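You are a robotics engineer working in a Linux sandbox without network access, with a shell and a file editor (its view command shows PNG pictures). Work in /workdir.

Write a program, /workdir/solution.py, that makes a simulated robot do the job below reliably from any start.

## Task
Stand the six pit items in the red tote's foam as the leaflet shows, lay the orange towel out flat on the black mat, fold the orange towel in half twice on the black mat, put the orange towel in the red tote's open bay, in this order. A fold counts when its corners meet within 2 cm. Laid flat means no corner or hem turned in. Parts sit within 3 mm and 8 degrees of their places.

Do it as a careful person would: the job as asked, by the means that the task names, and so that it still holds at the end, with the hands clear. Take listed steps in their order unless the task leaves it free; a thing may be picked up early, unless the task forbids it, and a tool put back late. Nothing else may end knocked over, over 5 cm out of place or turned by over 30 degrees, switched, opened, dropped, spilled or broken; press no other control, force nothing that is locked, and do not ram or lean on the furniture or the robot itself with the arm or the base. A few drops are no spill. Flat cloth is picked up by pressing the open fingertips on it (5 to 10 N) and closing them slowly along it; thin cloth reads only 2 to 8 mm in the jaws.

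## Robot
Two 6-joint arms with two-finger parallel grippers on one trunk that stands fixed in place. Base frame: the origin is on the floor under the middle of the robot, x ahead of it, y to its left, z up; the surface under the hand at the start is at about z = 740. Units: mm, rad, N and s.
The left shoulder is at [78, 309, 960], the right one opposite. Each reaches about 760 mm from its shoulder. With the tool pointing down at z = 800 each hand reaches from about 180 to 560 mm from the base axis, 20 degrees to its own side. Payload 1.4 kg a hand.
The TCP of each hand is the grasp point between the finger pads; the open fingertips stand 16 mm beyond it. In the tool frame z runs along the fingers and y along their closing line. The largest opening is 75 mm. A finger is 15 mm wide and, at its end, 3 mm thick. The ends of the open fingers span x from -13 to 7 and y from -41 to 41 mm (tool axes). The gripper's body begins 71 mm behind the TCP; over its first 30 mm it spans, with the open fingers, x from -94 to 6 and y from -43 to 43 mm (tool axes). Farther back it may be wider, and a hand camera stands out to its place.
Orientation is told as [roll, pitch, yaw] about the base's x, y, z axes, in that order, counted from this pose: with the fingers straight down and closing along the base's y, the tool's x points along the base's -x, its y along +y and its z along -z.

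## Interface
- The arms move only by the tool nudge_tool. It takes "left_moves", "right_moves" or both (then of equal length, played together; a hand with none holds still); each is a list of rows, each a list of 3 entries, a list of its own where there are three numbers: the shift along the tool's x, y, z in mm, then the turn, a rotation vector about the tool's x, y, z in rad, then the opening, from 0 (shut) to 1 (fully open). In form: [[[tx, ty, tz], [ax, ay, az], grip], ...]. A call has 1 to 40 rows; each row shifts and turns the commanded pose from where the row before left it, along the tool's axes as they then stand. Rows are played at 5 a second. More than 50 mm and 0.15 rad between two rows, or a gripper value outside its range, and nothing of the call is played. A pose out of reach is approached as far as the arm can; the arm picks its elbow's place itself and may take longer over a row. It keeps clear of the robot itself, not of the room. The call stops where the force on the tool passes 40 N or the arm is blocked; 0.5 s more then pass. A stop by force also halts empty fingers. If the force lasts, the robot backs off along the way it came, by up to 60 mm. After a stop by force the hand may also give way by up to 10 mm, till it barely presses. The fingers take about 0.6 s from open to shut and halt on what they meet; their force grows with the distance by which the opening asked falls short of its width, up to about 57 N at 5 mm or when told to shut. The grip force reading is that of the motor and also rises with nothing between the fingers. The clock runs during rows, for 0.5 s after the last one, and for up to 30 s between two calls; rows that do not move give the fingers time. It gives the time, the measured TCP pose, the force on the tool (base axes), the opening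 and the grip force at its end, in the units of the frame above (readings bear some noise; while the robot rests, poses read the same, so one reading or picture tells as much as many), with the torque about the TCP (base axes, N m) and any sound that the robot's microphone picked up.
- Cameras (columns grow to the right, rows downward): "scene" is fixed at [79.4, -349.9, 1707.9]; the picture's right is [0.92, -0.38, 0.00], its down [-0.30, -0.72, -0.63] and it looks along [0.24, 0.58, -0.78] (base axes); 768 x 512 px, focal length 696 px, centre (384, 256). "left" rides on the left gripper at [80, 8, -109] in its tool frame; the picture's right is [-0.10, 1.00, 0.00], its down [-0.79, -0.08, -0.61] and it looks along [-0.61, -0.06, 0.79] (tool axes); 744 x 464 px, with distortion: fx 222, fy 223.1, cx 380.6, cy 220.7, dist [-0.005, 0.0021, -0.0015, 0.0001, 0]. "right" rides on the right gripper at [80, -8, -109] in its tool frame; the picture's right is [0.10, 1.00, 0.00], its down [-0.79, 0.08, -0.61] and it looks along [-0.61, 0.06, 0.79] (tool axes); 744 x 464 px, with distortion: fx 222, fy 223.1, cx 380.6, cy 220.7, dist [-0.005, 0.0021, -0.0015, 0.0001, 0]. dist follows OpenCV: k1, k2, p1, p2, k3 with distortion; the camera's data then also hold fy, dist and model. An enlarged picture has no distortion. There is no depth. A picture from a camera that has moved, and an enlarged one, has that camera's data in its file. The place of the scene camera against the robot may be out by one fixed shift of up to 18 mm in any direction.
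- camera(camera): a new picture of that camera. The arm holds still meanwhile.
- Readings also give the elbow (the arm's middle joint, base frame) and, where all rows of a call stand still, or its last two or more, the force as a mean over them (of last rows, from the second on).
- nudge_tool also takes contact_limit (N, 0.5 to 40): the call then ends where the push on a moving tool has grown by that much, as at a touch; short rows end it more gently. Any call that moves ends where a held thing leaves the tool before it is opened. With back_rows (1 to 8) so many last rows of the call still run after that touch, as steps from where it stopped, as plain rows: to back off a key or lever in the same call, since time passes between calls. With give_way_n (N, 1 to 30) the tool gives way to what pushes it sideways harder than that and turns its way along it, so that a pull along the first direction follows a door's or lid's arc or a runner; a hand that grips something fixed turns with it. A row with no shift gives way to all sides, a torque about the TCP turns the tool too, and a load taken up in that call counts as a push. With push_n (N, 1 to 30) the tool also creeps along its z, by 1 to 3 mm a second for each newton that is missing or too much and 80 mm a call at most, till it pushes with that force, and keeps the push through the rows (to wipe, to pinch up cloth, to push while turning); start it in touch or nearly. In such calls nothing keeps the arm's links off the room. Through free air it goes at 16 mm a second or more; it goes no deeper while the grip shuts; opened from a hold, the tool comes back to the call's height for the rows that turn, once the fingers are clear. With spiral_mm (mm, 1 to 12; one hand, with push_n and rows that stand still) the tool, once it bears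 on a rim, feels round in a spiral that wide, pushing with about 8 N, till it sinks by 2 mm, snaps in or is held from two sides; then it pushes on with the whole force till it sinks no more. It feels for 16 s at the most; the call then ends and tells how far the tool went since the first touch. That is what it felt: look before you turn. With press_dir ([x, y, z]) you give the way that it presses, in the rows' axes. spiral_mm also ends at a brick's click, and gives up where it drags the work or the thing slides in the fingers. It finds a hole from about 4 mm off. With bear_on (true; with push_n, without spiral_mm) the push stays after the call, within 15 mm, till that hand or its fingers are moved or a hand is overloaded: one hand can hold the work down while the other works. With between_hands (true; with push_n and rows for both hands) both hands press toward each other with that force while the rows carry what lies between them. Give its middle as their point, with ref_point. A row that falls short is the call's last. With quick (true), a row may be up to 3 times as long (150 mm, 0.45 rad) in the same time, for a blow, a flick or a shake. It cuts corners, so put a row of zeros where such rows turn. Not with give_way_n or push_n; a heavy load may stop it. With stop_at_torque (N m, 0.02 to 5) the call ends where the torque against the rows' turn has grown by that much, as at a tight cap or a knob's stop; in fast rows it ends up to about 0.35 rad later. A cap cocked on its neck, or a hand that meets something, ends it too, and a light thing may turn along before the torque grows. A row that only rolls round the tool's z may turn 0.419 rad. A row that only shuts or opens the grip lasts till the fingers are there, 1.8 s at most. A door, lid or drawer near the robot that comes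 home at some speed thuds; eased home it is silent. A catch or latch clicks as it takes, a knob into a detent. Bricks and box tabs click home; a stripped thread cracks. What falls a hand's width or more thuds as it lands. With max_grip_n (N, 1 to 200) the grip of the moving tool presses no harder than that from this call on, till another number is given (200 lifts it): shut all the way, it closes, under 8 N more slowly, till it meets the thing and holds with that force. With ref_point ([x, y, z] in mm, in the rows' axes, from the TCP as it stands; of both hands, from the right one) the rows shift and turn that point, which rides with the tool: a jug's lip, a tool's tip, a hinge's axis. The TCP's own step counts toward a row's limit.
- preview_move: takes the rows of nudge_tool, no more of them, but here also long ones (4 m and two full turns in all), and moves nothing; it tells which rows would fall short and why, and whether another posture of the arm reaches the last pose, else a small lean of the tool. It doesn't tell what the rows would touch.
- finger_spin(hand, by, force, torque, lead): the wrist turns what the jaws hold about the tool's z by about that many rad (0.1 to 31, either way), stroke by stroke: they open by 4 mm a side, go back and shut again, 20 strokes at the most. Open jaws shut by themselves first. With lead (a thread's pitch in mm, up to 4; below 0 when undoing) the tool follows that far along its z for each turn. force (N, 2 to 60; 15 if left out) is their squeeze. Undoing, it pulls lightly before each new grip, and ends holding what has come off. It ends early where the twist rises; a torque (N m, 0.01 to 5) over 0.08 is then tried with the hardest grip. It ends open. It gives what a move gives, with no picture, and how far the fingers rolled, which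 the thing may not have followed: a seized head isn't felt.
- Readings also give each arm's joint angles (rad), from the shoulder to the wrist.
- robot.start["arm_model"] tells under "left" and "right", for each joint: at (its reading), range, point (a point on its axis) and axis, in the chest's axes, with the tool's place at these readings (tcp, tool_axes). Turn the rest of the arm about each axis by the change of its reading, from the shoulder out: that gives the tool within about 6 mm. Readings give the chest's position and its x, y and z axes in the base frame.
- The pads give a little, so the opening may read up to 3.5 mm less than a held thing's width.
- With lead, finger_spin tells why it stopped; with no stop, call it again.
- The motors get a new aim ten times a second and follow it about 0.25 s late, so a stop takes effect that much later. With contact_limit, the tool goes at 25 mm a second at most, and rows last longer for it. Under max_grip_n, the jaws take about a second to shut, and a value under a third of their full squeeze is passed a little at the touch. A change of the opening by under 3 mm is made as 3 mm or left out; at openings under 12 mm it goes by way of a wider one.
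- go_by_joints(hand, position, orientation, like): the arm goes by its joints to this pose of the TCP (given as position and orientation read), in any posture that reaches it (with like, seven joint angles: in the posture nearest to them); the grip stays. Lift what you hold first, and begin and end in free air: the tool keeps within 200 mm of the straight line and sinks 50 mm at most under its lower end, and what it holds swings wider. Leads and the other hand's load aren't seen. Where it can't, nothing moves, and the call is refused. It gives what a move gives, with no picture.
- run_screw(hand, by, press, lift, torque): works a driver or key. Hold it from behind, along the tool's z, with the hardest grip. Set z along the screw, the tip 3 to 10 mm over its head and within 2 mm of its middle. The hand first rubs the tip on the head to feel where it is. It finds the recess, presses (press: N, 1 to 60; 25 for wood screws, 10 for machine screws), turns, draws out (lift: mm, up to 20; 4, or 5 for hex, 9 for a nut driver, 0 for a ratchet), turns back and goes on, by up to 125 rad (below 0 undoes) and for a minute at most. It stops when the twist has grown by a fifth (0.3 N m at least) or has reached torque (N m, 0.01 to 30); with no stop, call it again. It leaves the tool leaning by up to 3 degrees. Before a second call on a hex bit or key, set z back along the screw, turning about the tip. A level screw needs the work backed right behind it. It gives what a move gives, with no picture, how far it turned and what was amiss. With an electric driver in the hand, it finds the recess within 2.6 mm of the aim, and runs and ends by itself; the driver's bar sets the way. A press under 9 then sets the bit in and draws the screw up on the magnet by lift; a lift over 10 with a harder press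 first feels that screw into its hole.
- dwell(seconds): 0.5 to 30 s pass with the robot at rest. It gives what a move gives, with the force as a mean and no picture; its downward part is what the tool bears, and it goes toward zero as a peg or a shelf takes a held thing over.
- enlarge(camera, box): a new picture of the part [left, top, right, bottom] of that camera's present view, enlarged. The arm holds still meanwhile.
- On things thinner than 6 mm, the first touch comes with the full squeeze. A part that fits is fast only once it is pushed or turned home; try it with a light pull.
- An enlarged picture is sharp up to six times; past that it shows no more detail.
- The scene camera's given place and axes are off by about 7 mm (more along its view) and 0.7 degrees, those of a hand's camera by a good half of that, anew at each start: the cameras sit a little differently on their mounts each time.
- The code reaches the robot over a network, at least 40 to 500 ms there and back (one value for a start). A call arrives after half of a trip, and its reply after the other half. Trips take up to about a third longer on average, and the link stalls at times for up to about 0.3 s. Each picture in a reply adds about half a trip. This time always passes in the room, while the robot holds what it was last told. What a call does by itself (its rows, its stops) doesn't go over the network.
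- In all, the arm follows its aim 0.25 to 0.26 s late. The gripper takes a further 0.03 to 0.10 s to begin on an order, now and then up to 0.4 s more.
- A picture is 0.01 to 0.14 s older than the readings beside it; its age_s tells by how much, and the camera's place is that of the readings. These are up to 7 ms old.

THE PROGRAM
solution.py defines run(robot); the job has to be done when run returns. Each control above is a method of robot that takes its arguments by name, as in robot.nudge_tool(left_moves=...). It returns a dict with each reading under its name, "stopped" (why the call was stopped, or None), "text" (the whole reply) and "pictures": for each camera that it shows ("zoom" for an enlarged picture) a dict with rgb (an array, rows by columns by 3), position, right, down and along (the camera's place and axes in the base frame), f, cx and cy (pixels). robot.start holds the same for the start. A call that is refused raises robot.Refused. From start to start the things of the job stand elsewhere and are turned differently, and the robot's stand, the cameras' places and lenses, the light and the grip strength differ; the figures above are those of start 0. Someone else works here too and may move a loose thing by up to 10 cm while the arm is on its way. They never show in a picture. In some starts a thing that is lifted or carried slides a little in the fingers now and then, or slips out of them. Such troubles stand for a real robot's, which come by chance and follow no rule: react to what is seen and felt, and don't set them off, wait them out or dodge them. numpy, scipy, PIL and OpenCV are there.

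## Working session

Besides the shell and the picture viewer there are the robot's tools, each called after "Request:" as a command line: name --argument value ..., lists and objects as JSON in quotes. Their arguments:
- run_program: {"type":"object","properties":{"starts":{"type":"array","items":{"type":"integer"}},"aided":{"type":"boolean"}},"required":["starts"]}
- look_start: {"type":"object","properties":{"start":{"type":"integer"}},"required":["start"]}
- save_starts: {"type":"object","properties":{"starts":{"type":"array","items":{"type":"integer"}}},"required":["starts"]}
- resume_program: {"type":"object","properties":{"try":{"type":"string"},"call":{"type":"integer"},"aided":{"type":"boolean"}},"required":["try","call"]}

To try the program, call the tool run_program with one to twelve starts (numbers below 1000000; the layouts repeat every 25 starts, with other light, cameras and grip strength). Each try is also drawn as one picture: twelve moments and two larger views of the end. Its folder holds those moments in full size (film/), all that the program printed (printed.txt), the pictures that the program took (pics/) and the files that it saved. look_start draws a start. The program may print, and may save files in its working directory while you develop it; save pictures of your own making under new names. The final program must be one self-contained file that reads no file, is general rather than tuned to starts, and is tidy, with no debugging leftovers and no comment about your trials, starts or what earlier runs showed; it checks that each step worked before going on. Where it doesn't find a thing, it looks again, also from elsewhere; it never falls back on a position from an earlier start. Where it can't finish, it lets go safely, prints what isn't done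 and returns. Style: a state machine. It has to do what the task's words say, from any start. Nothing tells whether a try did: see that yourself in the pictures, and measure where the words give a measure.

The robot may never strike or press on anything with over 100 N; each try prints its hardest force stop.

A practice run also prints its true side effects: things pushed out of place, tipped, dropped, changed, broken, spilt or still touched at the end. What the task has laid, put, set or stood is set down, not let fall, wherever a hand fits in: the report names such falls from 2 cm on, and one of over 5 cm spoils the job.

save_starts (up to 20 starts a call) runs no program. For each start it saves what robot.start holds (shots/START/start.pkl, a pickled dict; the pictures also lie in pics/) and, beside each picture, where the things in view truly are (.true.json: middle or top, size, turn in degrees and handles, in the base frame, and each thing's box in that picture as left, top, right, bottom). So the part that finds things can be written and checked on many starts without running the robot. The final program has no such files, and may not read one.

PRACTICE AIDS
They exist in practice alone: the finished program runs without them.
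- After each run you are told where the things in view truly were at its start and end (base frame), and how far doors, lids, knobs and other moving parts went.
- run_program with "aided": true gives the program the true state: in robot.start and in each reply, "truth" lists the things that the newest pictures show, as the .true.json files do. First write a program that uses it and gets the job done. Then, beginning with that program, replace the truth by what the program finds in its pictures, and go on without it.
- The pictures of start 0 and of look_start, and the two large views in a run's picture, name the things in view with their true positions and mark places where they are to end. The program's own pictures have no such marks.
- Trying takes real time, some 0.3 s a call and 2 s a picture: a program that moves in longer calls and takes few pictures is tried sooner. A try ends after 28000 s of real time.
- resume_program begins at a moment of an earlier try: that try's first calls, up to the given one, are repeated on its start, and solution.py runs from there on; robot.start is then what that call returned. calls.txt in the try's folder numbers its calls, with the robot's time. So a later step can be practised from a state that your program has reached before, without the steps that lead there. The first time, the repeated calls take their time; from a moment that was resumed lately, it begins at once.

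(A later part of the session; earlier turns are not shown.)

```bash
cd /workdir; cat src/00_head.py src/10_arm.py src/20_picture.py
```

```text
"""Packs the pit kit: six items into the tote's foam, then the towel, flattened and folded twice.

Lengths are in mm, angles in rad. The world frame lies on the middle of the mat's top: x across the
mat toward the leaflet, y along it away from the tote, z up. The readings of the arms are off by
degrees, so every picture is matched against the mat's red line, the tote and the fingers, and a
Kalman filter learns from this where the hands and cameras truly are.
"""
import itertools
from collections import Counter
from dataclasses import dataclass, replace

import cv2
import numpy as np
from scipy.ndimage import gaussian_filter1d, maximum_filter1d
from scipy.spatial.transform import Rotation


class StepFailed(Exception):
    """A step did not work; the state machine decides whether to try it again."""
# ---------------------------------------------------------------- poses and the arms' geometry

HANDS = ("left", "right")
SIDE = {"left": 1, "right": -1}
OTHER = {"left": "right", "right": "left"}
FULL_OPENING = 75.0
FINGERTIP = 16.0
UP = np.array([0.0, 0.0, 1.0])
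TOOL_DOWN = np.diag([-1.0, 1.0, -1.0])
UPPER_ARM, FOREARM, WRIST_LINK = 264.0, np.array([-60.0, 0.0, 245.0]), 74.0
WRIST_TO_TCP = np.array([44.0, 0.0, 166.3])
ELBOW_STRAIGHT = np.arctan2(60, 245)
JOINT_LOW = np.array([-2.583, -1.536, ELBOW_STRAIGHT + 0.2, -1.536, 0.3, -2.059])
JOINT_HIGH = np.array([3.019, 2.059, 2.8, 1.536, 2.84, 2.059])
JOINT_STIFFNESS = np.array([80.0, 80, 80, 10, 10, 10])      # N m for each rad


def turn_about(axis, angle):
    """Rotation matrices about one coordinate axis; the angle may be an array."""
    angle = np.asarray(angle, float)
    i, j = (axis + 1) % 3, (axis + 2) % 3
    turn = np.zeros(angle.shape + (3, 3))
    turn[..., axis, axis] = 1
    turn[..., i, i] = turn[..., j, j] = np.cos(angle)
    turn[..., j, i] = np.sin(angle)
    turn[..., i, j] = -np.sin(angle)
    return turn


def from_rotvec(vector):
    return Rotation.from_rotvec(vector).as_matrix()


def to_rotvec(matrix):
    return Rotation.from_matrix(matrix).as_rotvec()


def wrap(angle):
    return (angle + np.pi) % (2 * np.pi) - np.pi


def length(vectors):
    return np.linalg.norm(vectors, axis=-1)


def unit(vectors):
    return vectors / (np.linalg.norm(vectors, axis=-1, keepdims=True) + 1e-9)


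def heading(vector):
    return np.arctan2(vector[..., 1], vector[..., 0])


def at_height(points, z):
    points = np.asarray(points, float)
    return np.stack(np.broadcast_arrays(points[..., 0], points[..., 1], z), -1)


def pose(place, turn=np.eye(3)):
    """4x4 poses from places and rotation matrices, broadcast against each other."""
    place = np.asarray(place, float)
    out = np.zeros(np.broadcast_shapes(place.shape[:-1], turn.shape[:-2]) + (4, 4))
    out[..., :3, :3], out[..., :3, 3], out[..., 3, 3] = turn, place, 1
    return out


def flat_pose(x, y, yaw, z=0.0):
    return pose(np.stack(np.broadcast_arrays(x, y, z), -1), turn_about(2, yaw))


def inverse(frame):
    return np.linalg.inv(frame)


def carry(frame, points):
    """Points (rows) given in a frame, or in each of many frames, told outside it."""
    return points @ np.swapaxes(frame[..., :3, :3], -1, -2) + frame[..., None, :3, 3]


def shifted(frame, by):
    return pose(frame[..., :3, 3] + by, frame[..., :3, :3])


def twisted(frame, twist):
    """The frame turned about its own origin by twist[:3] and shifted by twist[3:6]."""
    return pose(frame[:3, 3] + twist[3:6], from_rotvec(twist[:3]) @ frame[:3, :3])


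def twist_between(a, b):
    return np.r_[to_rotvec(b[:3, :3] @ a[:3, :3].T), b[:3, 3] - a[:3, 3]]


def tool_turn(azimuth, lean, roll=0.0):
    """Fingers down with the camera behind them, leaning out toward the azimuth, then rolled."""
    return turn_about(2, azimuth) @ turn_about(1, -np.asarray(lean)) @ TOOL_DOWN @ turn_about(2, roll)


def arm_root(hand):
    return np.array([60.0, 300.0 * SIDE[hand], 960.0])


def link_frames(hand, q):
    """Base-frame poses of the six links and the tool; q may hold many postures."""
    s = SIDE[hand]
    q = np.moveaxis(q, -1, 0)
    steps = [pose(arm_root(hand), turn_about(2, -s * q[0])),
             pose([20, 0, 0], turn_about(1, q[1])),
             pose([0, 0, UPPER_ARM], turn_about(1, q[2])),
             pose(FOREARM, turn_about(1, q[3])),
             pose([0, 0, WRIST_LINK], turn_about(0, s * (np.pi / 2 - q[4]))),
             pose([0, 0, 0], turn_about(2, -s * q[5])),
             pose(WRIST_TO_TCP)]
    return list(itertools.accumulate(steps, np.matmul))


def solve_joints(hand, tool):
    """Joint angles for base-frame tool poses, and how far they stay from the joints' ends."""
    s = SIDE[hand]
    wrist = tool[..., :3, 3] - tool[..., :3, :3] @ WRIST_TO_TCP - arm_root(hand)
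    azimuth = heading(wrist)
    turn = turn_about(2, -azimuth) @ tool[..., :3, :3]
    pitch = np.arctan2(turn[..., 0, 2], turn[..., 2, 2])
    out = length(wrist[..., :2]) - 20 - WRIST_LINK * np.sin(pitch)
    up = wrist[..., 2] - WRIST_LINK * np.cos(pitch)
    fore = length(FOREARM)
    cosine = (out ** 2 + up ** 2 - UPPER_ARM ** 2 - fore ** 2) / (2 * UPPER_ARM * fore)
    bend = np.arccos(np.clip(cosine, -1, 1))
    shoulder = np.arctan2(out, up) - np.arctan2(fore * np.sin(bend), UPPER_ARM + fore * np.cos(bend))
    elbow = bend + ELBOW_STRAIGHT
    q = np.stack([-s * azimuth, shoulder, elbow, wrap(pitch - shoulder - elbow),
                  np.pi / 2 + s * np.arcsin(np.clip(turn[..., 1, 2], -1, 1)),
                  -s * np.arctan2(turn[..., 1, 0], turn[..., 1, 1])], -1)
    margin = np.minimum(q - JOINT_LOW, JOINT_HIGH - q).min(-1) - np.maximum(cosine - 1, 0)
    return q, np.minimum(margin, shoulder_gap(hand, tool) / 100)


def pressing_aims(hand, tool, forces):
    """Base-frame aims at which the soft joints press the fingertips straight down where they are."""
    q = solve_joints(hand, tool)[0]
    heights = carry(link_frames(hand, q + 1e-3 * np.eye(7, 6))[6], FINGERTIP * UP[None])[:, 0, 2]
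    return link_frames(hand, q - np.outer(forces, heights[:6] - heights[6]) / JOINT_STIFFNESS)[6]


def shoulder_gap(hand, tool):
    """The room between the hand's camera and its own shoulder, for base-frame tool poses."""
    return length((carry(tool, np.array([[88.0, 0, -120]]))[..., 0, :] - arm_root(hand))[..., :2]) - 62


def camera_mount(hand):
    s = SIDE[hand]
    return pose([80.1, 7.8 * s, -109.4], turn_about(2, np.pi / 2 + 0.0974 * s) @ turn_about(0, -0.6589))


# Sections of a finger: tool z, x of its front, x of its back, thickness.
FINGER_SECTIONS = [(16, 3.5, -6.3, 1.5), (11, 6.5, -11, 2), (0, 6.5, -21, 4), (-15, 6.5, -35, 6.6),
                   (-30, 6.5, -49, 13), (-46, 6.5, -62, 20), (-66, 6.5, -72, 24)]
BODY_CORNERS = np.array([*itertools.product(np.linspace(6, -94, 6), np.linspace(-45, 45, 5), [-68]),
                         *itertools.product((6, -44, -94), (-45, 0, 45), [-101])])
HAND_BALLS = np.array([(-44, 0, -125, 36), (-44, 0, -170, 40), (88, 0, -120, 20), (50, 0, -140, 12),
                       (15, 0, -140, 12)], float)


def finger_points(opening, side):
    return np.array([(x, side * (opening / 2 + y), z) for z, front, back, thick in FINGER_SECTIONS
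                     for x in (front, (front + back) / 2, back) for y in (0, thick)])


def hand_balls(opening):
    """Points and radii, in the tool frame, that stand for the gripper and its camera."""
    points = np.vstack([finger_points(opening, 1), finger_points(opening, -1), BODY_CORNERS])
    return np.vstack([points, HAND_BALLS[:, :3]]), np.r_[np.clip(-points[:, 2] / 14, 0, 5), HAND_BALLS[:, 3] + 5]


def arm_balls(hand, q):
    """Base-frame points and radii that stand for the arm from its shoulder to its wrist."""
    frames = link_frames(hand, q)
    share = np.linspace(0, 1, 6)[:, None]
    points = np.concatenate([carry(frames[1], share * [0, 0, UPPER_ARM]),
                             carry(frames[2], share * [0, 0, FOREARM[2]] + [FOREARM[0], 0, 0]),
                             carry(frames[3], np.array([(-45.0, 0, 30), (-60.0, 0, WRIST_LINK)]))], -2)
    return points, np.full(points.shape[-2], 45.0)
# ---------------------------------------------------------------- pictures and edge fitting

class Picture:
    """A camera's picture with its lens, its pose in the world and the pixels the robot hides."""

    def __init__(self, data, camera):
        self.camera = camera
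        self.rgb = np.asarray(data["rgb"], np.float32)
        self.size = np.array(self.rgb.shape[1::-1])
        self.focal = np.array([data["f"], data.get("fy", data["f"])])
        self.centre = np.array([data["cx"], data["cy"]]) - 0.5
        self.dist = np.asarray(data.get("dist", np.zeros(5)))
        axes = np.column_stack([data["right"], data["down"], data["along"]])
        self.stated = pose(data["position"], from_rotvec(to_rotvec(axes)))
        self.frame = self.stated
        self.hidden = np.zeros(self.rgb.shape[:2], np.uint8)
        self.covered = self.orange = None
        self.locked, self.merit = False, 0.0
        r, g, b = cv2.split(self.rgb)
        self.grey = (r + g + b) / 3
        self.red = r - np.maximum(g, b) - 1.5 * np.maximum(g - b - 0.1 * g, 0)

    @property
    def eye(self):
        return self.frame[:3, 3]

    def depth(self, points):
        return (points - self.eye) @ self.frame[:3, 2]

    def distort(self, xy):
        x, y = xy[..., 0], xy[..., 1]
        k1, k2, p1, p2 = self.dist[:4]
        r2 = np.minimum(x * x + y * y, 6)
        k = 1 + r2 * (k1 + r2 * k2)
        return np.stack([x * k + 2 * p1 * x * y + p2 * (r2 + 2 * x * x),
                         y * k + p1 * (r2 + 2 * y * y) + 2 * p2 * x * y], -1)

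    def project(self, points, frame=None):
        frame = self.frame if frame is None else frame
        local = (points - frame[:3, 3]) @ frame[:3, :3]
        depth = np.maximum(local[..., 2], length(local[..., :2]) / 8 + 1e-6)
        return self.distort(local[..., :2] / depth[..., None]) * self.focal + self.centre

    def rays(self, pixels):
        xy = (pixels - self.centre) / self.focal
        return unit(at_height(2 * xy - self.distort(xy), 1.0)) @ self.frame[:3, :3].T

    def on_plane(self, pixels, z):
        rays = self.rays(pixels)
        return self.eye + rays * ((z - self.eye[2]) / np.minimum(rays[..., 2:], -1e-3))

    def sample(self, image, pixels):
        flat = pixels.reshape(-1, 2).astype(np.float32)
        rows = np.resize(flat, (len(flat) // 1024 + 1, 1024, 2))
        values = cv2.remap(image, rows, None, cv2.INTER_LINEAR, borderMode=cv2.BORDER_REPLICATE)
        return values.reshape((-1,) + image.shape[2:])[:len(flat)].reshape(pixels.shape[:-1] + image.shape[2:])

    def within(self, pixels, border=3):
        return ((pixels > border) & (pixels < self.size - 1 - border)).all(-1)

    def shows(self, pixels):
        return self.within(pixels) & (self.sample(self.hidden, pixels) == 0)

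    def hide_hull(self, points, margin):
        hull = cv2.convexHull(np.int32(self.project(points)))
        width = 2 * margin * self.focal[0] / max(np.median(self.depth(points)), 50)
        cv2.fillConvexPoly(self.hidden, hull, 255)
        cv2.polylines(self.hidden, [hull], True, 255, max(1, int(width)))

    def hide_balls(self, points, radii):
        for pixel, depth, radius in zip(self.project(points), self.depth(points), radii):
            if depth > 2 * radius:
                slant = np.hypot(1, length((pixel - self.centre) / self.focal))
                cv2.circle(self.hidden, np.int32(pixel).tolist(), int(radius * slant * self.focal[0] / depth), 255, -1)

    def profiles(self, image, pixels, normals, steps):
        """The image across each edge, averaged a little along it."""
        along = np.arange(-2, 3)[:, None] * (normals[:, None, None, ::-1] * [1, -1])
        across = pixels[:, None] + steps[:, None] * normals[:, None]
        return self.sample(image, across[:, :, None] + along).mean(2)


def rise(profiles):
    """Height of the step at each place of profiles that are sampled every half pixel."""
    return 5 * gaussian_filter1d(profiles, 2, axis=1, order=1)


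def any_step(picture, pixels, normals, steps):
    return length(rise(picture.profiles(picture.rgb, pixels, normals, steps)))


def image_normals(project, points, tangents, outward):
    """Unit normals of edges in the picture, and pixels per mm along them."""
    pixels = project(points)
    normals = unit(project(points + tangents) - pixels)[:, ::-1] * [1, -1]
    scale = np.sum((project(points + outward) - pixels) * normals, 1)
    return normals * np.where(scale < 0, -1, 1)[:, None], abs(scale)


@dataclass
class Edges:
    """Sample points of a model's edges in one picture."""
    project: object     # change of the parameters -> pixels
    normals: np.ndarray
    respond: object     # pixels, normals, steps -> edge strength at each step
    noise: object       # pixels


@dataclass
class Fit:
    change: np.ndarray
    cov: np.ndarray
    matched: int = 0
    share: float = 0.0


def search_edges(strength, steps, slope, start, cov):
    """The parameters whose edges best meet the measured strengths, by annealed sampling."""
    rng = np.random.default_rng(0)
    root = np.linalg.cholesky(cov)
    gain = slope @ root
    merit = np.maximum(strength, 0) / (np.maximum(strength, 0) + 20)
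    rows = np.arange(len(slope))
    pool = rng.normal(size=(2500, len(cov)))
    slack = steps[-1] / 6
    while True:
        width = max(slack * 2, 1)
        blurred = gaussian_filter1d(maximum_filter1d(merit, int(width) | 1, axis=1), width / 2, axis=1)
        columns = np.clip(np.rint((pool @ gain.T - slope @ start - steps[0]) * 2), 0, len(steps) - 1)
        score = blurred[rows, columns.astype(int)].mean(1) - 0.002 * np.sum(pool ** 2, 1)
        best = pool[np.argsort(-score)[:25]]
        if slack < 1:
            return root @ best[0]
        spread = np.linalg.inv(gain.T @ gain / len(gain) * len(cov) / slack ** 2 + 4 * np.eye(len(cov)))
        jitter = rng.normal(size=(1000, len(cov))) @ np.linalg.cholesky(spread).T
        pool = np.vstack([best, np.repeat(best, 40, 0) + jitter])
        slack *= 0.72


def nearest_peaks(strength, steps, expected, window):
    """Sub-pixel offset of the best edge near each expected offset, and whether there is one."""
    before, middle, after = strength[:, :-2], strength[:, 1:-1], strength[:, 2:]
    apart = (steps[1:-1] - expected[:, None]) / window[:, None]
    merit = np.where((middle >= before) & (middle > after) & (middle > 7), middle * (1 - apart ** 2), 0)
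    pick = np.arange(len(merit)), merit.argmax(1)
    bend = np.minimum(before[pick] - 2 * middle[pick] + after[pick], -1e-6)
    fine = np.clip(0.25 * (before[pick] - after[pick]) / bend, -0.5, 0.5)
    return steps[1:-1][pick[1]] + fine, merit[pick] > 0


def fit_edges(edges_at, cov):
    """Robust fit of a model's edges, under a zero-mean prior on the change of its parameters."""
    change, probe = np.zeros(len(cov)), np.sqrt(np.diag(cov)) * 0.01
    prior = np.linalg.inv(cov)
    for stage in range(3):
        sets = [edges for edges in edges_at(change) if len(edges.normals)]
        if sum(len(edges.normals) for edges in sets) < 12:
            return Fit(np.zeros(len(cov)), cov)
        pixels = [edges.project(change) for edges in sets]
        slope = np.vstack([np.column_stack([np.sum((edges.project(change + d) - at) * edges.normals, 1)
                                            for d in np.diag(probe)]) for edges, at in zip(sets, pixels)]) / probe
        noise = np.concatenate([np.broadcast_to(edges.noise, len(edges.normals)) for edges in sets])
        doubt = np.percentile(np.sqrt(np.sum(slope @ cov * slope, 1)), 80) if stage == 0 else 0
        reach = int(min(3 * doubt + 5 * np.median(noise), 110))
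        steps = np.arange(-reach - 8, reach + 8.1, 0.5)
        strength = np.vstack([edges.respond(at, edges.normals, steps) for edges, at in zip(sets, pixels)])
        strength, steps, start = strength[:, 16:-16], steps[16:-16], change
        if stage == 0:
            change = search_edges(strength, steps, slope, start, cov)
        for window in (4, 3, 3) if stage < 2 else (3, 2, 2):
            found, valid = nearest_peaks(strength, steps, slope @ (change - start), window * noise)
            for _ in range(3):
                miss = (found - slope @ (change - start)) / noise
                weight = valid / noise ** 2 / (1 + (miss / (0.25 * window)) ** 2)
                information = prior + slope.T * weight @ slope
                change = np.linalg.solve(information, slope.T * weight @ (found + slope @ start))
    matched = valid & (abs(miss) < 0.8)
    return Fit(change, np.linalg.inv(information), int(matched.sum()), float(matched.mean()))
```

```bash
cd /workdir; cat src/25_station.py
```

```text
# ---------------------------------------------------------------- the mat, the tote and the calibration

MAT_HALF = np.array([165.0, 230.0])
MAT_CORNERS = at_height(np.array([(1, 1), (-1, 1), (-1, -1), (1, -1)]) * MAT_HALF, 0.0)
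MAT_LINE_HALF = np.array([157.15, 222.0])
MAT_HEIGHT = 742.0
TOTE_HALF = np.array([150.0, 130.0])
TOTE_BESIDE_MAT = np.array([-10.0, -390.0])
RIM_TOP, FOAM_TOP, POCKET_FLOOR, BAY_FLOOR = 26.0, 24.0, 12.0, 2.0
BAY_MIDDLE, BAY_HALF = np.array([46.5, 0.0]), np.array([100.0, 127.0])
FOAM_MIDDLE, FOAM_HALF = np.array([-102.0, 0.0]), np.array([45.0, 126.8])
POCKET_GAP = 0.7
# Middle in the tote's frame, then the radius or the half sides of what belongs there.
POCKETS = {"pink grease pot": ((-78, -60), (14,)), "purple step gauge": ((-78, 35), (7, 40)),
           "blue cleaner bottle": ((-120, 42), (10.5,)), "yellow oil bottle": ((-120, 92), (13,)),
           "green battery tin": ((-120, -78), (16, 28)), "clear wheel tube": ((-120, -12), (16,))}
RED_LINE, TOTE_RIM, FOAM_EDGE, POCKET_RIM, POCKET_FOOT = range(5)


def ring(count):
    angles = np.arange(count) * 2 * np.pi / count
    return np.column_stack([np.cos(angles), np.sin(angles)])


def outline(half, spacing, inset=0.0):
    """Points and outward normals round a circle (one half size) or a rectangle (two)."""
    if len(half) == 1:
        normals = ring(int(2 * np.pi * half[0] / spacing))
        return normals * half[0], normals
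    points, normals = [], []
    for normal in ring(4).round():
        along = normal[::-1]
        end = abs(along @ half) - inset
        for t in np.linspace(-end, end, max(2, int(2 * end / spacing))):
            points.append(normal * half + t * along)
            normals.append(normal)
    return np.array(points), np.array(normals)


def station_model(filled):
    """Edge points, their outward normals and kinds; all but the red line are in the tote's frame."""
    parts = [(RED_LINE, (0, 0), 0.1, outline(MAT_LINE_HALF, 9, 8)),
             (TOTE_RIM, (0, 0), RIM_TOP, outline(TOTE_HALF, 12, 14)),
             (FOAM_EDGE, FOAM_MIDDLE, FOAM_TOP + 0.8, outline(FOAM_HALF, 9, 10))]
    for name, (middle, half) in POCKETS.items():
        if name not in filled:
            edge = outline(np.add(half, POCKET_GAP), 4.5, 4)
            parts += [(POCKET_RIM, middle, FOAM_TOP, edge), (POCKET_FOOT, middle, POCKET_FLOOR, edge)]
    return (np.vstack([at_height(edge[0] + middle, z) for _, middle, z, edge in parts]),
            np.vstack([at_height(edge[1], 0.0) for *_, edge in parts]),
            np.concatenate([np.full(len(edge[0]), kind) for kind, *_, edge in parts]))


def station_edges(picture, tote, model, change):
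    """The station's edges as the camera, moved by change[:6], sees them with the tote moved by the rest."""
    def placed(d, points, kinds):
        return np.where((kinds == RED_LINE)[:, None], points, carry(flat_pose(*(tote + d[6:])), points))

    local, outward, kinds = model
    frame = twisted(picture.frame, change)
    points = placed(change, local, kinds)
    outward = placed(change, local + outward, kinds) - points
    normals, scale = image_normals(lambda p: picture.project(p, frame), points, np.cross(UP, outward), outward)
    view = frame[:3, 3] - points
    facing = np.sum(view * outward, 1) / view[:, 2]
    seen = picture.shows(picture.project(points, frame)) & (scale > 0.12)
    seen &= (kinds != TOTE_RIM) | (facing < 0)
    seen &= (kinds != POCKET_RIM) | (facing > 0.02)
    seen &= (kinds != POCKET_FOOT) | ((facing * scale < -0.35) & (length(view[:, :2]) < 0.7 * view[:, 2]))
    local, kinds, scale = local[seen], kinds[seen], scale[seen]

    def respond(pixels, directions, steps):
        red = picture.profiles(picture.red, pixels, directions, steps)
        grey = picture.profiles(picture.grey, pixels, directions, steps)
        strength = rise(np.where((kinds >= POCKET_RIM)[:, None], grey, red))
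        strength[kinds == TOTE_RIM] *= -1
        widths = np.where(kinds == RED_LINE, np.clip(np.rint(scale * 4), 2, 24), 0)
        for width in set(widths) - {0}:
            strength[widths == width] = -2.5 * width ** 2 * gaussian_filter1d(red[widths == width], width, order=2)
        return strength

    return [Edges(lambda d: picture.project(placed(d, local, kinds), twisted(picture.frame, d)),
                  normals[seen], respond, np.maximum(1.0, scale * np.where(kinds == FOAM_EDGE, 0.9, 0.45)))]


def finger_edges(picture, mount, opening, change):
    """The straight edges of both fingers, as seen from the camera's mount moved by change."""
    lines = np.array([[(6.5, 2.3, 8.3), (6.5, 6.1, -13)], [(6.5, 7.3, -17), (6.5, 17.0, -40)],
                      [(2, 0, 16), (-5, 0, 16)], [(-7.8, 0, 14.65), (-27.8, 0, -7.25)]])
    share = np.linspace(0, 1, 12)[:, None, None]
    points = (lines[:, 0] + share * (lines[:, 1] - lines[:, 0])).reshape(-1, 3) + [0, opening / 2, 0]
    tangents = np.tile(unit(lines[:, 1] - lines[:, 0]), (len(share), 1))
    points, tangents = (np.vstack([rows, rows * [1, -1, 1]]) for rows in (points, tangents))
    frame = twisted(mount, change)
    seen = picture.within(picture.project(points, frame))
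    normals, _ = image_normals(lambda p: picture.project(p, frame), points[seen], tangents[seen], UP)
    return [Edges(lambda d: picture.project(points[seen], twisted(mount, d)), normals,
                  lambda *where: any_step(picture, *where), max(1.0, picture.focal[0] / 500))]


def station_guesses(picture):
    """Likely poses (x, y, yaw) of the mat in the base frame, from where the picture is red."""
    cell, half = 8.0, 72
    x, y = np.meshgrid(np.arange(-450, 1400, cell), np.arange(-1200, 1200, cell), indexing="ij")
    pixels = picture.project(np.stack([x, y, np.full_like(x, MAT_HEIGHT + 8)], -1), picture.stated)
    inside = picture.within(pixels)
    area = np.float32(picture.red > 18 + 0.15 * picture.grey)
    line = cv2.morphologyEx(cv2.GaussianBlur(picture.red, (0, 0), 0.8), cv2.MORPH_TOPHAT, np.ones((9, 9)))
    line = cv2.dilate(np.float32((line > 16) & (picture.red > 0)), np.ones((5, 5)))
    area, line = (np.float32(picture.sample(image, pixels) * inside) for image in (area, line))
    line = cv2.GaussianBlur(line, (0, 0), 1.5)
    grid = (np.moveaxis(np.indices((2 * half + 1,) * 2), 0, -1) - half) * cell
    found = []
    for yaw in np.radians(np.arange(-100, 100, 4)):
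        local = grid @ turn_about(2, yaw)[:2, :2]
        off_line = (abs(local) - MAT_LINE_HALF).max(-1)
        off_bay = (abs(local - TOTE_BESIDE_MAT - BAY_MIDDLE) - BAY_HALF).max(-1)
        score = 0
        for image, on, off in ((line, abs(off_line) < 6, abs(abs(off_line) - 35) < 6),
                               (area, off_bay < 0, abs(off_bay - 35) < 20)):
            score = score + cv2.matchTemplate(image, np.float32(on / on.sum() - off / off.sum()), cv2.TM_CCORR)
        i, j = np.unravel_index(score.argmax(), score.shape)
        found.append((score[i, j], x[i + half, 0], y[0, j + half], yaw))
    return [guess[1:] for guess in sorted(found, reverse=True)[:3]]


class Calibration:
    """Kalman filter over the robot's stand, the tote's place, the cameras' mounts and the arms' errors."""

    JOINT_AXES = (2, 1, 1, 1, 0, 2)
    LINK_MASSES = (0, 1.5, 1.0, 0.5, 0.4, 0.7)
    PLAY = np.r_[[0.002] * 3, [0.004] * 3, [0.5] * 3]

    def __init__(self, mat, gaze=UP):
        links = [np.r_[np.where(np.arange(3) == axis, 0.025, 0.004), [1.2] * 3] for axis in self.JOINT_AXES]
        doubts = {"stand": [0.002, 0.002, 0.06, 25, 25, 3], "tote": [6, 6, 0.02], "scene": [0.009] * 3 + [12] * 3}
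        for hand in HANDS:
            doubts[hand, "links"] = np.r_[np.concatenate(links), [0.004] * 6, [0.004] * 6]
            doubts[hand, "play"] = self.PLAY
            doubts[hand, "mount"] = [0.005] * 3 + [3.0] * 3
        ends = np.cumsum([len(doubt) for doubt in doubts.values()])
        self.part = {name: slice(end - len(doubt), end) for (name, doubt), end in zip(doubts.items(), ends)}
        self.cov = np.diag(np.concatenate(list(doubts.values())) ** 2)
        self.mean = np.zeros(len(self.cov))
        self.mean[self.part["tote"]] = [*TOTE_BESIDE_MAT, 0]
        self.first_stand = inverse(flat_pose(*mat, MAT_HEIGHT))
        self.last_seen = {hand: np.zeros(6) for hand in HANDS}
        self.gaze = gaze
        self.settled = False

    def __getitem__(self, name):
        return self.mean[self.part[name]]

    @property
    def base(self):
        """The base frame's pose in the world."""
        return twisted(np.eye(4), self["stand"]) @ self.first_stand

    @property
    def tote(self):
        return flat_pose(*self["tote"])

    def mount(self, hand):
        return twisted(camera_mount(hand), self[hand, "mount"])

    def error_slopes(self, hand, q):
        """How the link errors (offsets, sag, backlash) and the passing play twist the tool, in base axes."""
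        frames = link_frames(hand, q)
        places = np.array([frame[:3, 3] for frame in frames])
        middles = (places[:-1] + places[1:]) / 2
        links, joints, loads = [], [], []
        for i, (frame, axis) in enumerate(zip(frames, self.JOINT_AXES)):
            turn = frame[:3, :3]
            links.append(np.block([[turn, np.zeros((3, 3))], [np.cross(turn.T, places[6] - places[i]).T, turn]]))
            joints.append(links[-1][:, axis])
            loads.append(np.cross(self.LINK_MASSES[i:] @ (middles[i:] - places[i]), UP) @ turn[:, axis] / 100)
        joints, loads = np.array(joints).T, np.array(loads)
        return (np.hstack(links + [joints * loads, joints * np.tanh(loads / 0.15)]),
                np.hstack([joints, np.eye(6)[:, 3:]]))

    def play_left(self, hand, q):
        return np.exp(-length(q - self.last_seen[hand]) / 1.5 - 0.03)

    def error(self, hand, q):
        links, play = self.error_slopes(hand, q)
        return links @ self[hand, "links"] + play @ self[hand, "play"] * self.play_left(hand, q) / np.exp(-0.03)

    def true_pose(self, hand, read, q):
        return self.base @ twisted(read, self.error(hand, q))

    def reading_for(self, hand, tool):
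        """What the arm reads when its tool truly is at this world pose."""
        wanted = read = inverse(self.base) @ tool
        for _ in range(2):
            read = twisted(wanted, -self.error(hand, solve_joints(hand, read)[0]))
        return read

    def slope(self, name):
        return np.eye(len(self.mean))[self.part[name]]

    def absorb(self, slope, fit):
        prior = slope @ self.cov @ slope.T
        gain = np.linalg.solve(prior, slope @ self.cov).T
        self.mean += gain @ fit.change
        self.cov -= gain @ (prior - fit.cov) @ gain.T
        self.cov = (self.cov + self.cov.T) / 2

    def loosen(self, name, doubt):
        self.cov[self.part[name], self.part[name]] += np.diag(np.square(doubt))

    def move_tote(self, place):
        self.mean[self.part["tote"]] = place
        self.loosen("tote", [6, 6, 0.04])

    def see_fingers(self, picture, opening):
        slope = self.slope((picture.camera, "mount"))
        mount = self.mount(picture.camera)
        fit = fit_edges(lambda d: finger_edges(picture, mount, opening, d), slope @ self.cov @ slope.T)
        if fit.share > 0.7:
            self.absorb(slope, fit)
        return fit.share > 0.7

    def camera_frame(self, picture, read, q):
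        """The camera's world pose, and the slope of its twist against the filter's state."""
        def lever(turn, origin):
            return np.block([[turn, np.zeros((3, 3))], [np.cross(turn.T, frame[:3, 3] - origin).T, turn]])

        name, base = picture.camera, self.base
        if name == "scene":
            frame = base @ twisted(picture.stated, self["scene"])
            slope = lever(base[:3, :3], frame[:3, 3]) @ self.slope("scene")
        else:
            tool = self.true_pose(name, read, q)
            frame = tool @ self.mount(name)
            links, play = self.error_slopes(name, q)
            slope = (lever(base[:3, :3], tool[:3, 3])
                     @ (links @ self.slope((name, "links")) + play @ self.slope((name, "play")))
                     + lever(tool[:3, :3], frame[:3, 3]) @ self.slope((name, "mount")))
        return frame, slope + lever(np.eye(3), self["stand"][3:]) @ self.slope("stand")

    def see_station(self, picture, read=None, q=None, filled=()):
        """Matches the mat and the tote in the picture, learns from it and sets the picture's pose."""
        if picture.camera != "scene":
            kept, part = self.play_left(picture.camera, q), self.part[picture.camera, "play"]
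            self.mean[part] *= kept
            self.cov[part] *= kept
            self.cov[:, part] *= kept
            self.loosen((picture.camera, "play"), self.PLAY * np.sqrt(1 - kept ** 2))
            self.last_seen[picture.camera] = q
        else:
            self.loosen("scene", np.repeat([0.002, 1.5], 3) * (1 + 8 * length(picture.stated[:3, 2] - self.gaze)))
            self.gaze = picture.stated[:3, 2]
        picture.frame, slope = self.camera_frame(picture, read, q)
        slope = np.vstack([slope, self.slope("tote")])
        model = station_model(filled)

        def match(tote, doubt):
            cov = slope @ self.cov @ slope.T + np.diag(np.r_[np.zeros(6), doubt] ** 2)
            return fit_edges(lambda d: station_edges(picture, tote, model, d), cov)

        fit = match(self["tote"], np.zeros(3))
        if self.settled and fit.share < 0.7:
            moved = self["tote"] + match(self["tote"], [40, 40, 0.15]).change[6:]
            second = match(moved, [6, 6, 0.04])
            if second.share > 0.75 and second.matched > max(60, fit.matched + 30):
                self.move_tote(moved)
                fit = second
        surprise = fit.change @ np.linalg.solve(slope @ self.cov @ slope.T, fit.change)
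        picture.locked = fit.matched >= np.clip(3 * surprise, 25, 60) and fit.share > 0.45
        picture.merit = fit.matched * fit.share
        if picture.locked:
            self.absorb(slope, fit)
            picture.frame = twisted(picture.frame, fit.change)
        return fit


def find_mat(pictures):
    """The mat's rough pose in the base frame, from the best match of the station in any of the pictures."""
    best, most = None, 50
    for picture in pictures:
        for guess in station_guesses(picture):
            calibration = Calibration(guess)
            picture.frame = calibration.base @ picture.stated
            doubt = np.r_[[0.025 if picture.camera == "scene" else 0.05] * 3, [12] * 3, 8, 8, 0.02]
            model = station_model(())
            fit = fit_edges(lambda d: station_edges(picture, calibration["tote"], model, d), np.diag(doubt ** 2))
            merit = fit.matched * fit.share * (2 if picture.camera == "scene" else 1)
            if merit > most:
                best, most = guess, merit
    return best
```

```bash
cd /workdir; cat src/30_rig.py
```

```text
# ---------------------------------------------------------------- moving and looking

NEVER = 1e3
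NO_LAYER = 0.8


@dataclass
class Block:
    """An upright obstacle: the pose of its foot, its radius or half sides, and its height."""
    frame: np.ndarray
    half: tuple
    height: float
    hollow: bool = False

    @property
    def top(self):
        return self.frame[2, 3] + self.height

    def across(self, points):
        """Level distance from the obstacle's side."""
        local = (points - self.frame[:3, 3]) @ self.frame[:3, :2]
        if len(self.half) == 1:
            return length(local) - self.half[0]
        across = corner_distance(abs(local[..., 0]) - self.half[0], abs(local[..., 1]) - self.half[1])
        return abs(across + 1.5) - 1.5 if self.hollow else across

    def corners(self, spacing=10):
        foot = outline(self.half, spacing)[0]
        return carry(self.frame, np.vstack([at_height(foot, 0.0), at_height(foot, self.height)]))


@dataclass
class Heap:
    """An upright obstacle over a convex outline that runs anticlockwise."""
    foot: np.ndarray
    top: float

    def across(self, points):
        outward = unit(np.roll(self.foot, -1, 0) - self.foot)[:, ::-1] * [1, -1]
        return (points[..., :2] @ outward.T - np.sum(self.foot * outward, 1)).max(-1)

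    def corners(self):
        return np.vstack([at_height(self.foot, 0.0), at_height(self.foot, self.top / 2)])


def corner_distance(a, b):
    """Signed distance from a right-angled corner, given those from its two sides."""
    return np.hypot(np.maximum(a, 0), np.maximum(b, 0)) + np.minimum(np.maximum(a, b), 0)


def room_distance(points):
    """Distance to what stands round the mat: sill, window, leaflet, and the next table's things."""
    x, y, z = np.moveaxis(points, -1, 0)
    sill = np.maximum(320 - y, z - 140)
    window = 385 - y
    leaflet = np.maximum(np.maximum(0.9 * (172 + 0.45 * z - x), y - 40), z - 270)
    next_table = np.maximum(y + 565, z - 80)
    return np.minimum(np.minimum(sill, window), np.minimum(leaflet, next_table))


def between(a, b, speed, turn_speed=0.12):
    """Poses on the straight way from a to b, one for each row."""
    twist = twist_between(a, b)
    count = int(np.ceil(max(length(twist[3:]) / speed, length(twist[:3]) / turn_speed, 1)))
    return [twisted(a, twist * (i + 1) / count) for i in range(count)]


class Rig:
    """The robot, moved and read in the world frame."""

    def __init__(self, robot):
        self.robot = robot
        self.readings = dict(robot.start)
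        self.aim = {hand: self.read(hand) for hand in HANDS}
        self.opening = {hand: min(self.width(hand), FULL_OPENING) for hand in HANDS}
        self.calibration = None
        self.blocks = {}
        self.filled = set()
        self.load = dict.fromkeys(HANDS)
        self.pressed = set()
        self.lenses = {}

    def call(self, control, **arguments):
        try:
            reply = getattr(self.robot, control)(**arguments)
        except self.robot.Refused as refusal:
            raise StepFailed(f"{control} was refused: {refusal}") from refusal
        self.readings.update(reply)
        return reply

    def read(self, hand):
        turn = Rotation.from_euler("xyz", self.readings[hand + "_orientation"]).as_matrix()
        return pose(self.readings[hand + "_position"], turn @ TOOL_DOWN)

    def joints(self, hand):
        return np.delete(self.readings[hand + "_joint angles"], 2)

    def width(self, hand):
        return self.readings[hand + "_gripper_width"]

    def tool(self, hand):
        return self.calibration.true_pose(hand, self.read(hand), self.joints(hand))

    def root(self, hand):
        return carry(self.calibration.base, arm_root(hand)[None])[0]

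    def solve(self, hand, tools):
        return solve_joints(hand, inverse(self.calibration.base) @ tools)

    def hand_points(self, hand, opening=None):
        """Tool-frame points and radii of the hand as it is, with its load, or of the bare hand at an opening."""
        points, radii = hand_balls(self.width(hand) if opening is None else opening)
        if self.load[hand] is None or opening is not None:
            return points, radii
        return np.vstack([points, self.load[hand]]), np.r_[radii, np.zeros(len(self.load[hand]))]

    def body(self, hand, q, opening=None):
        """World points and radii of the whole arm and of what it holds."""
        arm, arm_radii = arm_balls(hand, q)
        points, radii = self.hand_points(hand, opening)
        points = np.concatenate([carry(link_frames(hand, q)[6], points), arm], -2)
        return carry(self.calibration.base, points), np.r_[radii, arm_radii]

    def bulk(self, hand, q):
        """A few large balls round the arm, for keeping the two arms apart."""
        arm, radii = arm_balls(hand, q)
        balls = np.vstack([HAND_BALLS, [(-5, 0, -5, 25), (-25, 35, -55, 40), (-25, -35, -55, 40), (-60, 0, -85, 55)]])
        points = np.concatenate([carry(link_frames(hand, q)[6], balls[:, :3]), arm], -2)
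        return carry(self.calibration.base, points), np.r_[balls[:, 3], radii]

    def arms_apart(self, hand, q, other_q):
        (a, a_radii), (b, b_radii) = self.bulk(hand, q), self.bulk(OTHER[hand], other_q)
        return (length(a[..., :, None, :] - b[..., None, :, :]) - a_radii[:, None] - b_radii).min((-1, -2))

    def crowding(self, hand, q):
        """What it costs to come near the other arm while that holds something and cannot make way."""
        return 0.1 * np.maximum(60 - self.arms_apart(hand, q, self.joints(OTHER[hand])), 0) * self.holds(OTHER[hand])

    def obstacles(self):
        base, tote = self.calibration.base, self.calibration.tote
        return {"trunk": Block(base @ pose([45, 0, 790]), (132, 442), 67),
                "mast": Block(base @ pose([-30, 0, 850]), (60,), 1000),
                "rim": Block(tote, tuple(TOTE_HALF), RIM_TOP, hollow=True),
                "foam": Block(tote @ flat_pose(*FOAM_MIDDLE, 0), tuple(FOAM_HALF), FOAM_TOP), **self.blocks}

    def distance(self, points, spare=()):
        """Distance from points to the nearest obstacle that is not spared."""
        nearest = room_distance(points)
        if "table" not in spare:
            nearest = np.minimum(nearest, points[..., 2])
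        for name, block in self.obstacles().items():
            if name not in spare:
                nearest = np.minimum(nearest, corner_distance(block.across(points), points[..., 2] - block.top))
        return nearest

    def pose_costs(self, hand, tools, opening, spare=()):
        """How awkward each tool pose is for working on the table; NEVER or more where it cannot be taken."""
        costs = np.full(tools.shape[:-2], NEVER)
        lean = np.arccos(np.clip(-tools[..., 2, 2], -1, 1))
        index = np.nonzero(lean < 1.0)
        q, margin = self.solve(hand, tools[index])
        margin = np.minimum(margin, self.solve(hand, shifted(tools[index], 50 * UP))[1] + 0.1)
        index, q, margin = tuple(axis[margin > 0.05] for axis in index), q[margin > 0.05], margin[margin > 0.05]
        points, radii = self.body(hand, q, opening)
        floor = (self.distance(points, (*spare, *self.blocks)) - radii).min(-1)
        room = (self.distance(points, (*spare, "table", "foam", "rim", "towel")) - radii).min(-1)
        costs[index] = (lean[index] ** 2 + 6 * np.maximum(0.25 - margin, 0) + 0.1 * abs(q[:, 5])
                        + 0.02 * np.maximum(7 - room, 0) ** 2 + NEVER * ((floor < 0) | (room < -5)))
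        if "towel" in self.blocks and "towel" not in spare:
            costs[index] += 0.03 * np.maximum(-(self.distance(points, spare) - radii).min(-1), 0)
        return costs

    def clearance(self, hand, q, spare=(), opening=None):
        points, radii = self.body(hand, q, opening)
        return (self.distance(points, spare) - radii).min(-1)

    def play(self, aims, openings=None, **options):
        """Plays base-frame aims row by row; tells why the robot stopped, or None."""
        count = max(len(way) for way in aims.values())
        for first in range(0, count, 40):
            moves, reached = {}, dict(self.aim)
            for hand, way in aims.items():
                rows = moves[hand + "_moves"] = []
                widths = np.broadcast_to((openings or {}).get(hand, self.opening[hand]), count)
                for i in range(first, min(first + 40, count)):
                    goal = way[min(i, len(way) - 1)]
                    step = inverse(reached[hand]) @ goal
                    reached[hand], self.opening[hand] = goal, float(np.clip(widths[i], 0, FULL_OPENING))
                    rows.append([step[:3, 3].tolist(), to_rotvec(step[:3, :3]).tolist(),
                                 self.opening[hand] / FULL_OPENING])
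            reply = self.call("nudge_tool", **moves, **options)
            for hand in aims:
                self.aim[hand] = reached[hand]
                if reply["stopped"] or f"{hand} hand out of reach" in reply["text"] or "push_n" in options:
                    self.aim[hand] = self.read(hand)
                    self.pressed.add(hand)
            if reply["stopped"]:
                return reply["stopped"]
        return None

    def hang_free(self, hand):
        """Once a hand that pressed on something or strayed is in free air again, its aim is where it is."""
        behind = twist_between(self.aim[hand], self.read(hand))
        if hand in self.pressed or length(behind[3:]) > 28 or length(behind[:3]) > 0.1:
            self.aim[hand] = self.read(hand)
            self.pressed.discard(hand)

    def move(self, hand, goal, speed=30, opening=None, **options):
        """Takes one hand straight to a world pose, at so many mm a row."""
        way = between(self.aim[hand], self.calibration.reading_for(hand, goal), speed)
        return self.play({hand: way}, None if opening is None else {hand: opening}, **options)

    def shift(self, hand, by, speed=20, **options):
        """Shifts the hand's aim by a world vector."""
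        goal = shifted(self.aim[hand], np.asarray(by) @ self.calibration.base[:3, :3])
        return self.play({hand: between(self.aim[hand], goal, speed)}, **options)

    def lower(self, hand, goal, limit=12):
        """Takes a hand down to a world pose, keeping its present lag; tells whether it met something. The joints'
        friction may stop it too, so it goes on more gently for as long as it gets ahead."""
        left = np.inf
        for force in (limit, limit / 2, limit / 2):
            miss = twist_between(self.read(hand), self.calibration.reading_for(hand, goal))
            if length(miss[3:]) > left - 4:
                break
            left = length(miss[3:])
            if not self.play({hand: between(self.aim[hand], twisted(self.aim[hand], miss), 5)}, contact_limit=force):
                return False
        return True

    def lift(self, hand, by, speed=12):
        """Raises a hand until it truly has risen, however deep its aim lay."""
        top = self.tool(hand)[2, 3] + by
        for _ in range(5):
            self.shift(hand, (top - self.tool(hand)[2, 3]) * UP, speed)
            if self.tool(hand)[2, 3] > top - by / 3:
                break
        self.hang_free(hand)

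    def settle(self, hand, goal, within=0.6, tries=5):
        """Works the soft, sticky joints up to a nearby pose."""
        for _ in range(tries):
            miss = twist_between(self.read(hand), self.calibration.reading_for(hand, goal))
            if length(miss[3:] * [1, 1, 0.6]) < within and length(miss[:3]) < 0.02:
                return
            aim = twisted(self.aim[hand], miss * np.repeat([0.5, 0.9], 3))
            self.play({hand: between(self.aim[hand], aim, 10) + [aim]})

    def grip(self, hand, opening, rows=1, **options):
        widths = np.linspace(min(self.width(hand), FULL_OPENING), opening, rows + 1)[1:]
        return self.play({hand: [self.aim[hand]] * rows}, {hand: widths}, **options)

    def holds(self, hand):
        return self.load[hand] is not None and self.width(hand) > NO_LAYER

    def let_go(self, hand):
        """Sets down what the hand holds, opens the fingers a little and, if the hand is low, raises it."""
        if self.holds(hand):
            self.shift(hand, -self.tool(hand)[2, 3] * UP, speed=5, contact_limit=7)
        self.load[hand] = None
        if self.opening[hand] < 1:
            self.grip(hand, self.width(hand) + 16, rows=2)
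        height = self.tool(hand)[2, 3]
        if height < 95:
            self.lift(hand, 115 - height, speed=20)

    def route(self, hand, goal_q, spare=()):
        """Postures on a clear way through the joints' space."""
        start, other_q = self.joints(hand), self.joints(OTHER[hand])
        share = np.linspace(0, 1, 25)[:, None]
        straight = start + share * (goal_q - start)
        rng = np.random.default_rng(0)

        def room(q):
            return np.min([self.clearance(hand, q, spare), self.arms_apart(hand, q, other_q),
                           shoulder_gap(hand, link_frames(hand, q)[6])], 0)

        ends = room(np.array([start, goal_q]))
        need = np.minimum(25, np.minimum(ends[0] - 1 + 120 * share[:, 0], ends[1] - 1 + 120 * share[::-1, 0]))
        bow, shape = np.zeros((2, 6)), np.sin(np.pi * share * [1, 2])
        for size, count in ((0, 1), (0.2, 60), (0.3, 80), (0.3, 80), (0.2, 80)):
            bows = bow + size * rng.normal(size=(count, 2, 6)) * [[1], [0.4]] * [0.5, 1, 1, 1, 0.5, 0.3]
            bows[0] = bow
            ways = np.clip(straight + shape @ bows, np.minimum(JOINT_LOW + 0.02, straight),
                           np.maximum(JOINT_HIGH - 0.02, straight))
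            lack = np.maximum(need - room(ways), 0)
            best = np.argmin(lack.sum(1) + 3 * length(bows.reshape(count, -1)))
            bow = bows[best]
            if lack[best].max() < 1:
                return ways[best]
        if (room(ways[best]) < np.minimum(need, 8)).any():
            raise StepFailed(f"the {hand} arm has no clear way")
        return ways[best]

    def travel(self, hand, goal, opening=None, spare=(), speed=45):
        """Takes one hand through free air to a world pose."""
        self.hang_free(hand)
        goal_q, margin = solve_joints(hand, self.calibration.reading_for(hand, goal))
        if margin < -0.25:
            raise StepFailed(f"the {hand} arm does not reach")
        way = self.route(hand, np.clip(goal_q, JOINT_LOW + 0.01, JOINT_HIGH - 0.01), spare)
        self.pass_through({hand: link_frames(hand, way[1:])[6]}, speed, opening)

    def glide(self, hand, goal, gap=15, speed=15):
        """Carries a load level and low, round or over what is in the way, so that it cannot fall far."""
        self.hang_free(hand)
        start, share = self.tool(hand), np.linspace(0, 1, 40)[:, None]
        turn = goal[:3, :3] @ start[:3, :3].T
        yaw = np.arctan2(turn[1, 0] - turn[0, 1], turn[0, 0] + turn[1, 1])
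        tilts = from_rotvec(share * to_rotvec(turn_about(2, -yaw) @ turn)) @ start[:3, :3]
        turns = turn_about(2, share.T * [[yaw], [yaw - np.copysign(2 * np.pi, yaw)]]) @ tilts
        bows = np.random.default_rng(0).normal(size=(60, 2, 2)) * np.linspace(0, 90, 60)[:, None, None] * [[1], [0.5]]
        places = start[:3, 3] + share * (goal - start)[:3, 3] + at_height(np.sin(np.pi * share * [1, 2]) @ bows, 0.0)
        tools = pose(places[:, None], turns).reshape(-1, len(share), 4, 4)
        points, radii = self.hand_points(hand)
        points = carry(tools, points)
        ground = np.zeros(points.shape[:-1])
        for block in self.obstacles().values():
            ground = np.maximum(ground, block.top * (block.across(points) < radii + 10))
        lift = maximum_filter1d(np.maximum(ground + radii + gap - points[..., 2], 0).max(-1), 3)
        tools[..., 2, 3] += lift
        q, margin = self.solve(hand, tools)
        room = np.minimum((room_distance(points + lift[..., None, None] * UP) - radii).min(-1),
                          self.arms_apart(hand, q, self.joints(OTHER[hand])))
        bad = (margin < 0.02) | (room < min(gap, room[:, [0, -1]].min() - 1))
        cost = np.sum(length(np.diff(tools[..., :3, 3], axis=1)) * (20 + lift[:, 1:]), 1) + 1e7 * bad.any(1)
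        if cost.min() >= 1e7:
            return self.travel(hand, shifted(goal, 25 * UP), speed=speed)
        self.pass_through({hand: [self.calibration.reading_for(hand, tool) for tool in tools[cost.argmin()]]}, speed)

    def pass_through(self, marks, speed, opening=None, slack=35):
        """Plays equally long chains of base-frame aims, one for each hand, at an even pace."""
        marks = {hand: [self.aim[hand], *way] for hand, way in marks.items()}
        steps = {hand: np.array([twist_between(a, b) for a, b in zip(way, way[1:])]) for hand, way in marks.items()}
        quick = bool(speed >= 50)
        pace = np.max([np.maximum(length(way[:, 3:]) / speed, length(way[:, :3]) / (0.4 if quick else 0.135))
                       for way in steps.values()], 0)
        time = np.r_[0, np.cumsum(pace + 1e-6)]
        rows = np.interp(np.linspace(0, time[-1], int(np.ceil(time[-1])) + 1)[1:-1], time, np.arange(len(time)))
        aims = {hand: [twisted(way[int(row)], steps[hand][int(row)] * (row % 1)) for row in rows] + way[-1:] * 2
                for hand, way in marks.items()}
        stopped = self.play(aims, None if opening is None else dict.fromkeys(marks, opening), quick=quick)
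        for hand, way in marks.items():
            if stopped or length(self.read(hand)[:3, 3] - way[-1][:3, 3]) > slack:
                raise StepFailed(f"the {hand} arm fell short ({stopped or 'out of reach'})")

    def rest_pose(self, hand):
        """A raised pose near the arm's own shoulder that is clear of the room and of the work."""
        swings = np.radians(np.arange(-50, 80, 10))
        q = np.tile([0, -0.55, 2.15, 1.2, np.pi / 2, 0], (len(swings), 1))
        q[:, 0] = -swings
        merit = np.minimum(self.clearance(hand, q), 50) - 10 * abs(swings - 0.45)
        return self.calibration.base @ link_frames(hand, q[merit.argmax()])[6]

    def rest(self, hand):
        goal = self.rest_pose(hand)
        if length(goal[:3, 3] - self.tool(hand)[:3, 3]) > 60:
            self.travel(hand, goal)

    def calibrate(self, pictures):
        """Starts the calibration from pictures of the present moment; tells whether they show the station."""
        mat = find_mat(pictures)
        if mat is None:
            return False

        def agreement(order):
            self.calibration = Calibration(mat, pictures[0].stated[:3, 2])
            for picture in order:
                if picture.camera != "scene":
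                    self.calibration.see_fingers(picture, self.width(picture.camera))
                self.register(picture)
            return sum(picture.merit for picture in order)

        merit = agreement(max((pictures[i:] + pictures[:i] for i in range(len(pictures))), key=agreement))
        self.calibration.settled = True
        return merit > 60

    def register(self, picture):
        """Finds the picture's true pose, with the robot's own parts masked out."""
        hand = picture.camera
        picture.hidden[:] = 0
        arm = () if hand == "scene" else (self.read(hand), self.joints(hand))
        picture.frame, _ = self.calibration.camera_frame(picture, *(arm or (None, None)))
        for other in HANDS:
            tool = self.tool(other)
            parts = [finger_points(self.width(other), side) for side in (1, -1)] + [BODY_CORNERS]
            if other == hand:
                parts = [piece for finger in parts[:2] for piece in (finger[:24], finger[18:])] + parts[2:]
                parts.append(np.array(list(itertools.product((-14, -44), (-32, 32), (-100, -175))), float))
            else:
                picture.hide_balls(*self.body(other, self.joints(other)))
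            for points in parts:
                if other == hand or picture.depth(carry(tool, points)).min() > 30:
                    picture.hide_hull(carry(tool, points), 1.0 if other == hand else 6)
        trunk = self.obstacles()["trunk"].corners(spacing=20)
        if (picture.depth(trunk) > 20).any():
            picture.hide_hull(trunk[picture.depth(trunk) > 20], 0)
        by_robot = picture.hidden.copy()
        loads = [carry(self.tool(other), load) for other, load in self.load.items() if load is not None]
        for points in loads + [block.corners() for name, block in self.blocks.items() if name != "towel"]:
            if len(points) and picture.depth(points).min() > 20:
                picture.hide_hull(points, 2)
        picture.covered = cv2.dilate(picture.hidden, np.ones((9, 9)))
        picture.orange = towel_pixels(picture)
        picture.hidden[cv2.dilate(cv2.erode(picture.orange, np.ones((5, 5))), np.ones((9, 9))) > 0.5] = 255
        self.calibration.see_station(picture, *arm, filled=self.filled)
        picture.hidden = by_robot
        add_bleached(picture)
        return picture

    def snapshot(self, camera):
        self.lenses[camera] = self.call("camera", camera=camera)["pictures"][camera]
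        return Picture(self.lenses[camera], camera)

    def look(self, camera, around=None, margin=15):
        """A registered picture; enlarged round the given world points, if any."""
        if around is None or camera == "scene":
            lens = self.register(self.snapshot(camera))
            if around is None:
                return lens
        else:
            lens = Picture(self.lenses[camera], camera)
            lens.frame, _ = self.calibration.camera_frame(lens, self.read(camera), self.joints(camera))
        pixels = np.clip(lens.project(around), 0, lens.size)
        low, high = pixels.min(0) - margin, pixels.max(0) + margin
        size = lens.size * np.clip(((high - low) / lens.size).max(), 1 / 5.5, 0.97)
        corner = np.clip((low + high - size) / 2, 0, lens.size - size)
        reply = self.call("enlarge", camera=camera, box=np.r_[corner, corner + size].astype(int).tolist())
        return self.register(Picture(reply["pictures"]["zoom"], camera))

    def viewpoint(self, hand, target, distance, steep=1.0, gaze=0.3):
        """A clear tool pose whose camera sees the target, ahead of the fingertips, from high above."""
        azimuth, lean, roll, far, ahead = (grid.ravel() for grid in np.meshgrid(
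            heading(target - self.root(hand)) + np.radians([-30, -15, 0, 15, 30]), np.radians(np.arange(-18, 80, 8)),
            [0.0], distance * np.array([0.85, 1, 1.2, 1.5]), np.radians([12, 18, 24, 30])))
        turn = tool_turn(azimuth, lean, roll)
        sight = np.column_stack([-np.sin(ahead), 0 * ahead, np.cos(ahead)]) * far[:, None]
        tools = pose(target - np.einsum("nij,nj->ni", turn, sight + camera_mount(hand)[:3, 3]), turn)
        q, margin = self.solve(hand, tools)
        cost = (steep * abs(lean + ahead) + abs(np.log(far / distance)) + 1.5 * abs(ahead - gaze)
                + 0.2 * abs(q[:, 5]) + 20 * np.maximum(0.1 - margin, 0)
                + 0.1 * np.maximum(35 - self.clearance(hand, q), 0) + self.crowding(hand, q))
        return tools[cost.argmin()]

    def nearest_hand(self, place):
        return min(HANDS, key=lambda hand: length(self.root(hand) - place))

    def lookouts(self):
        """Hands and the places that they look at in a search, nearest to where a hand is first."""
        targets = at_height(np.array([(0, -110), (-10, -390), (0, 130), (-130, -230), (130, -230)]), 0.0)
        pairs = [(hand, target) for hand in HANDS for target in targets if length(self.root(hand) - target) < 800]
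        return sorted(pairs, key=lambda pair: length(self.tool(pair[0])[:3, 3] - pair[1]))

    def make_way(self, hand, goal):
        """Rests the other arm if it is free and near this hand's way to the goal."""
        way = np.linspace(self.joints(hand), self.solve(hand, goal)[0], 8)
        if not self.holds(OTHER[hand]) and self.arms_apart(hand, way, self.joints(OTHER[hand])).min() < 70:
            self.rest(OTHER[hand])

    def go(self, hand, goal, **options):
        self.make_way(hand, goal)
        self.travel(hand, goal, **options)
```

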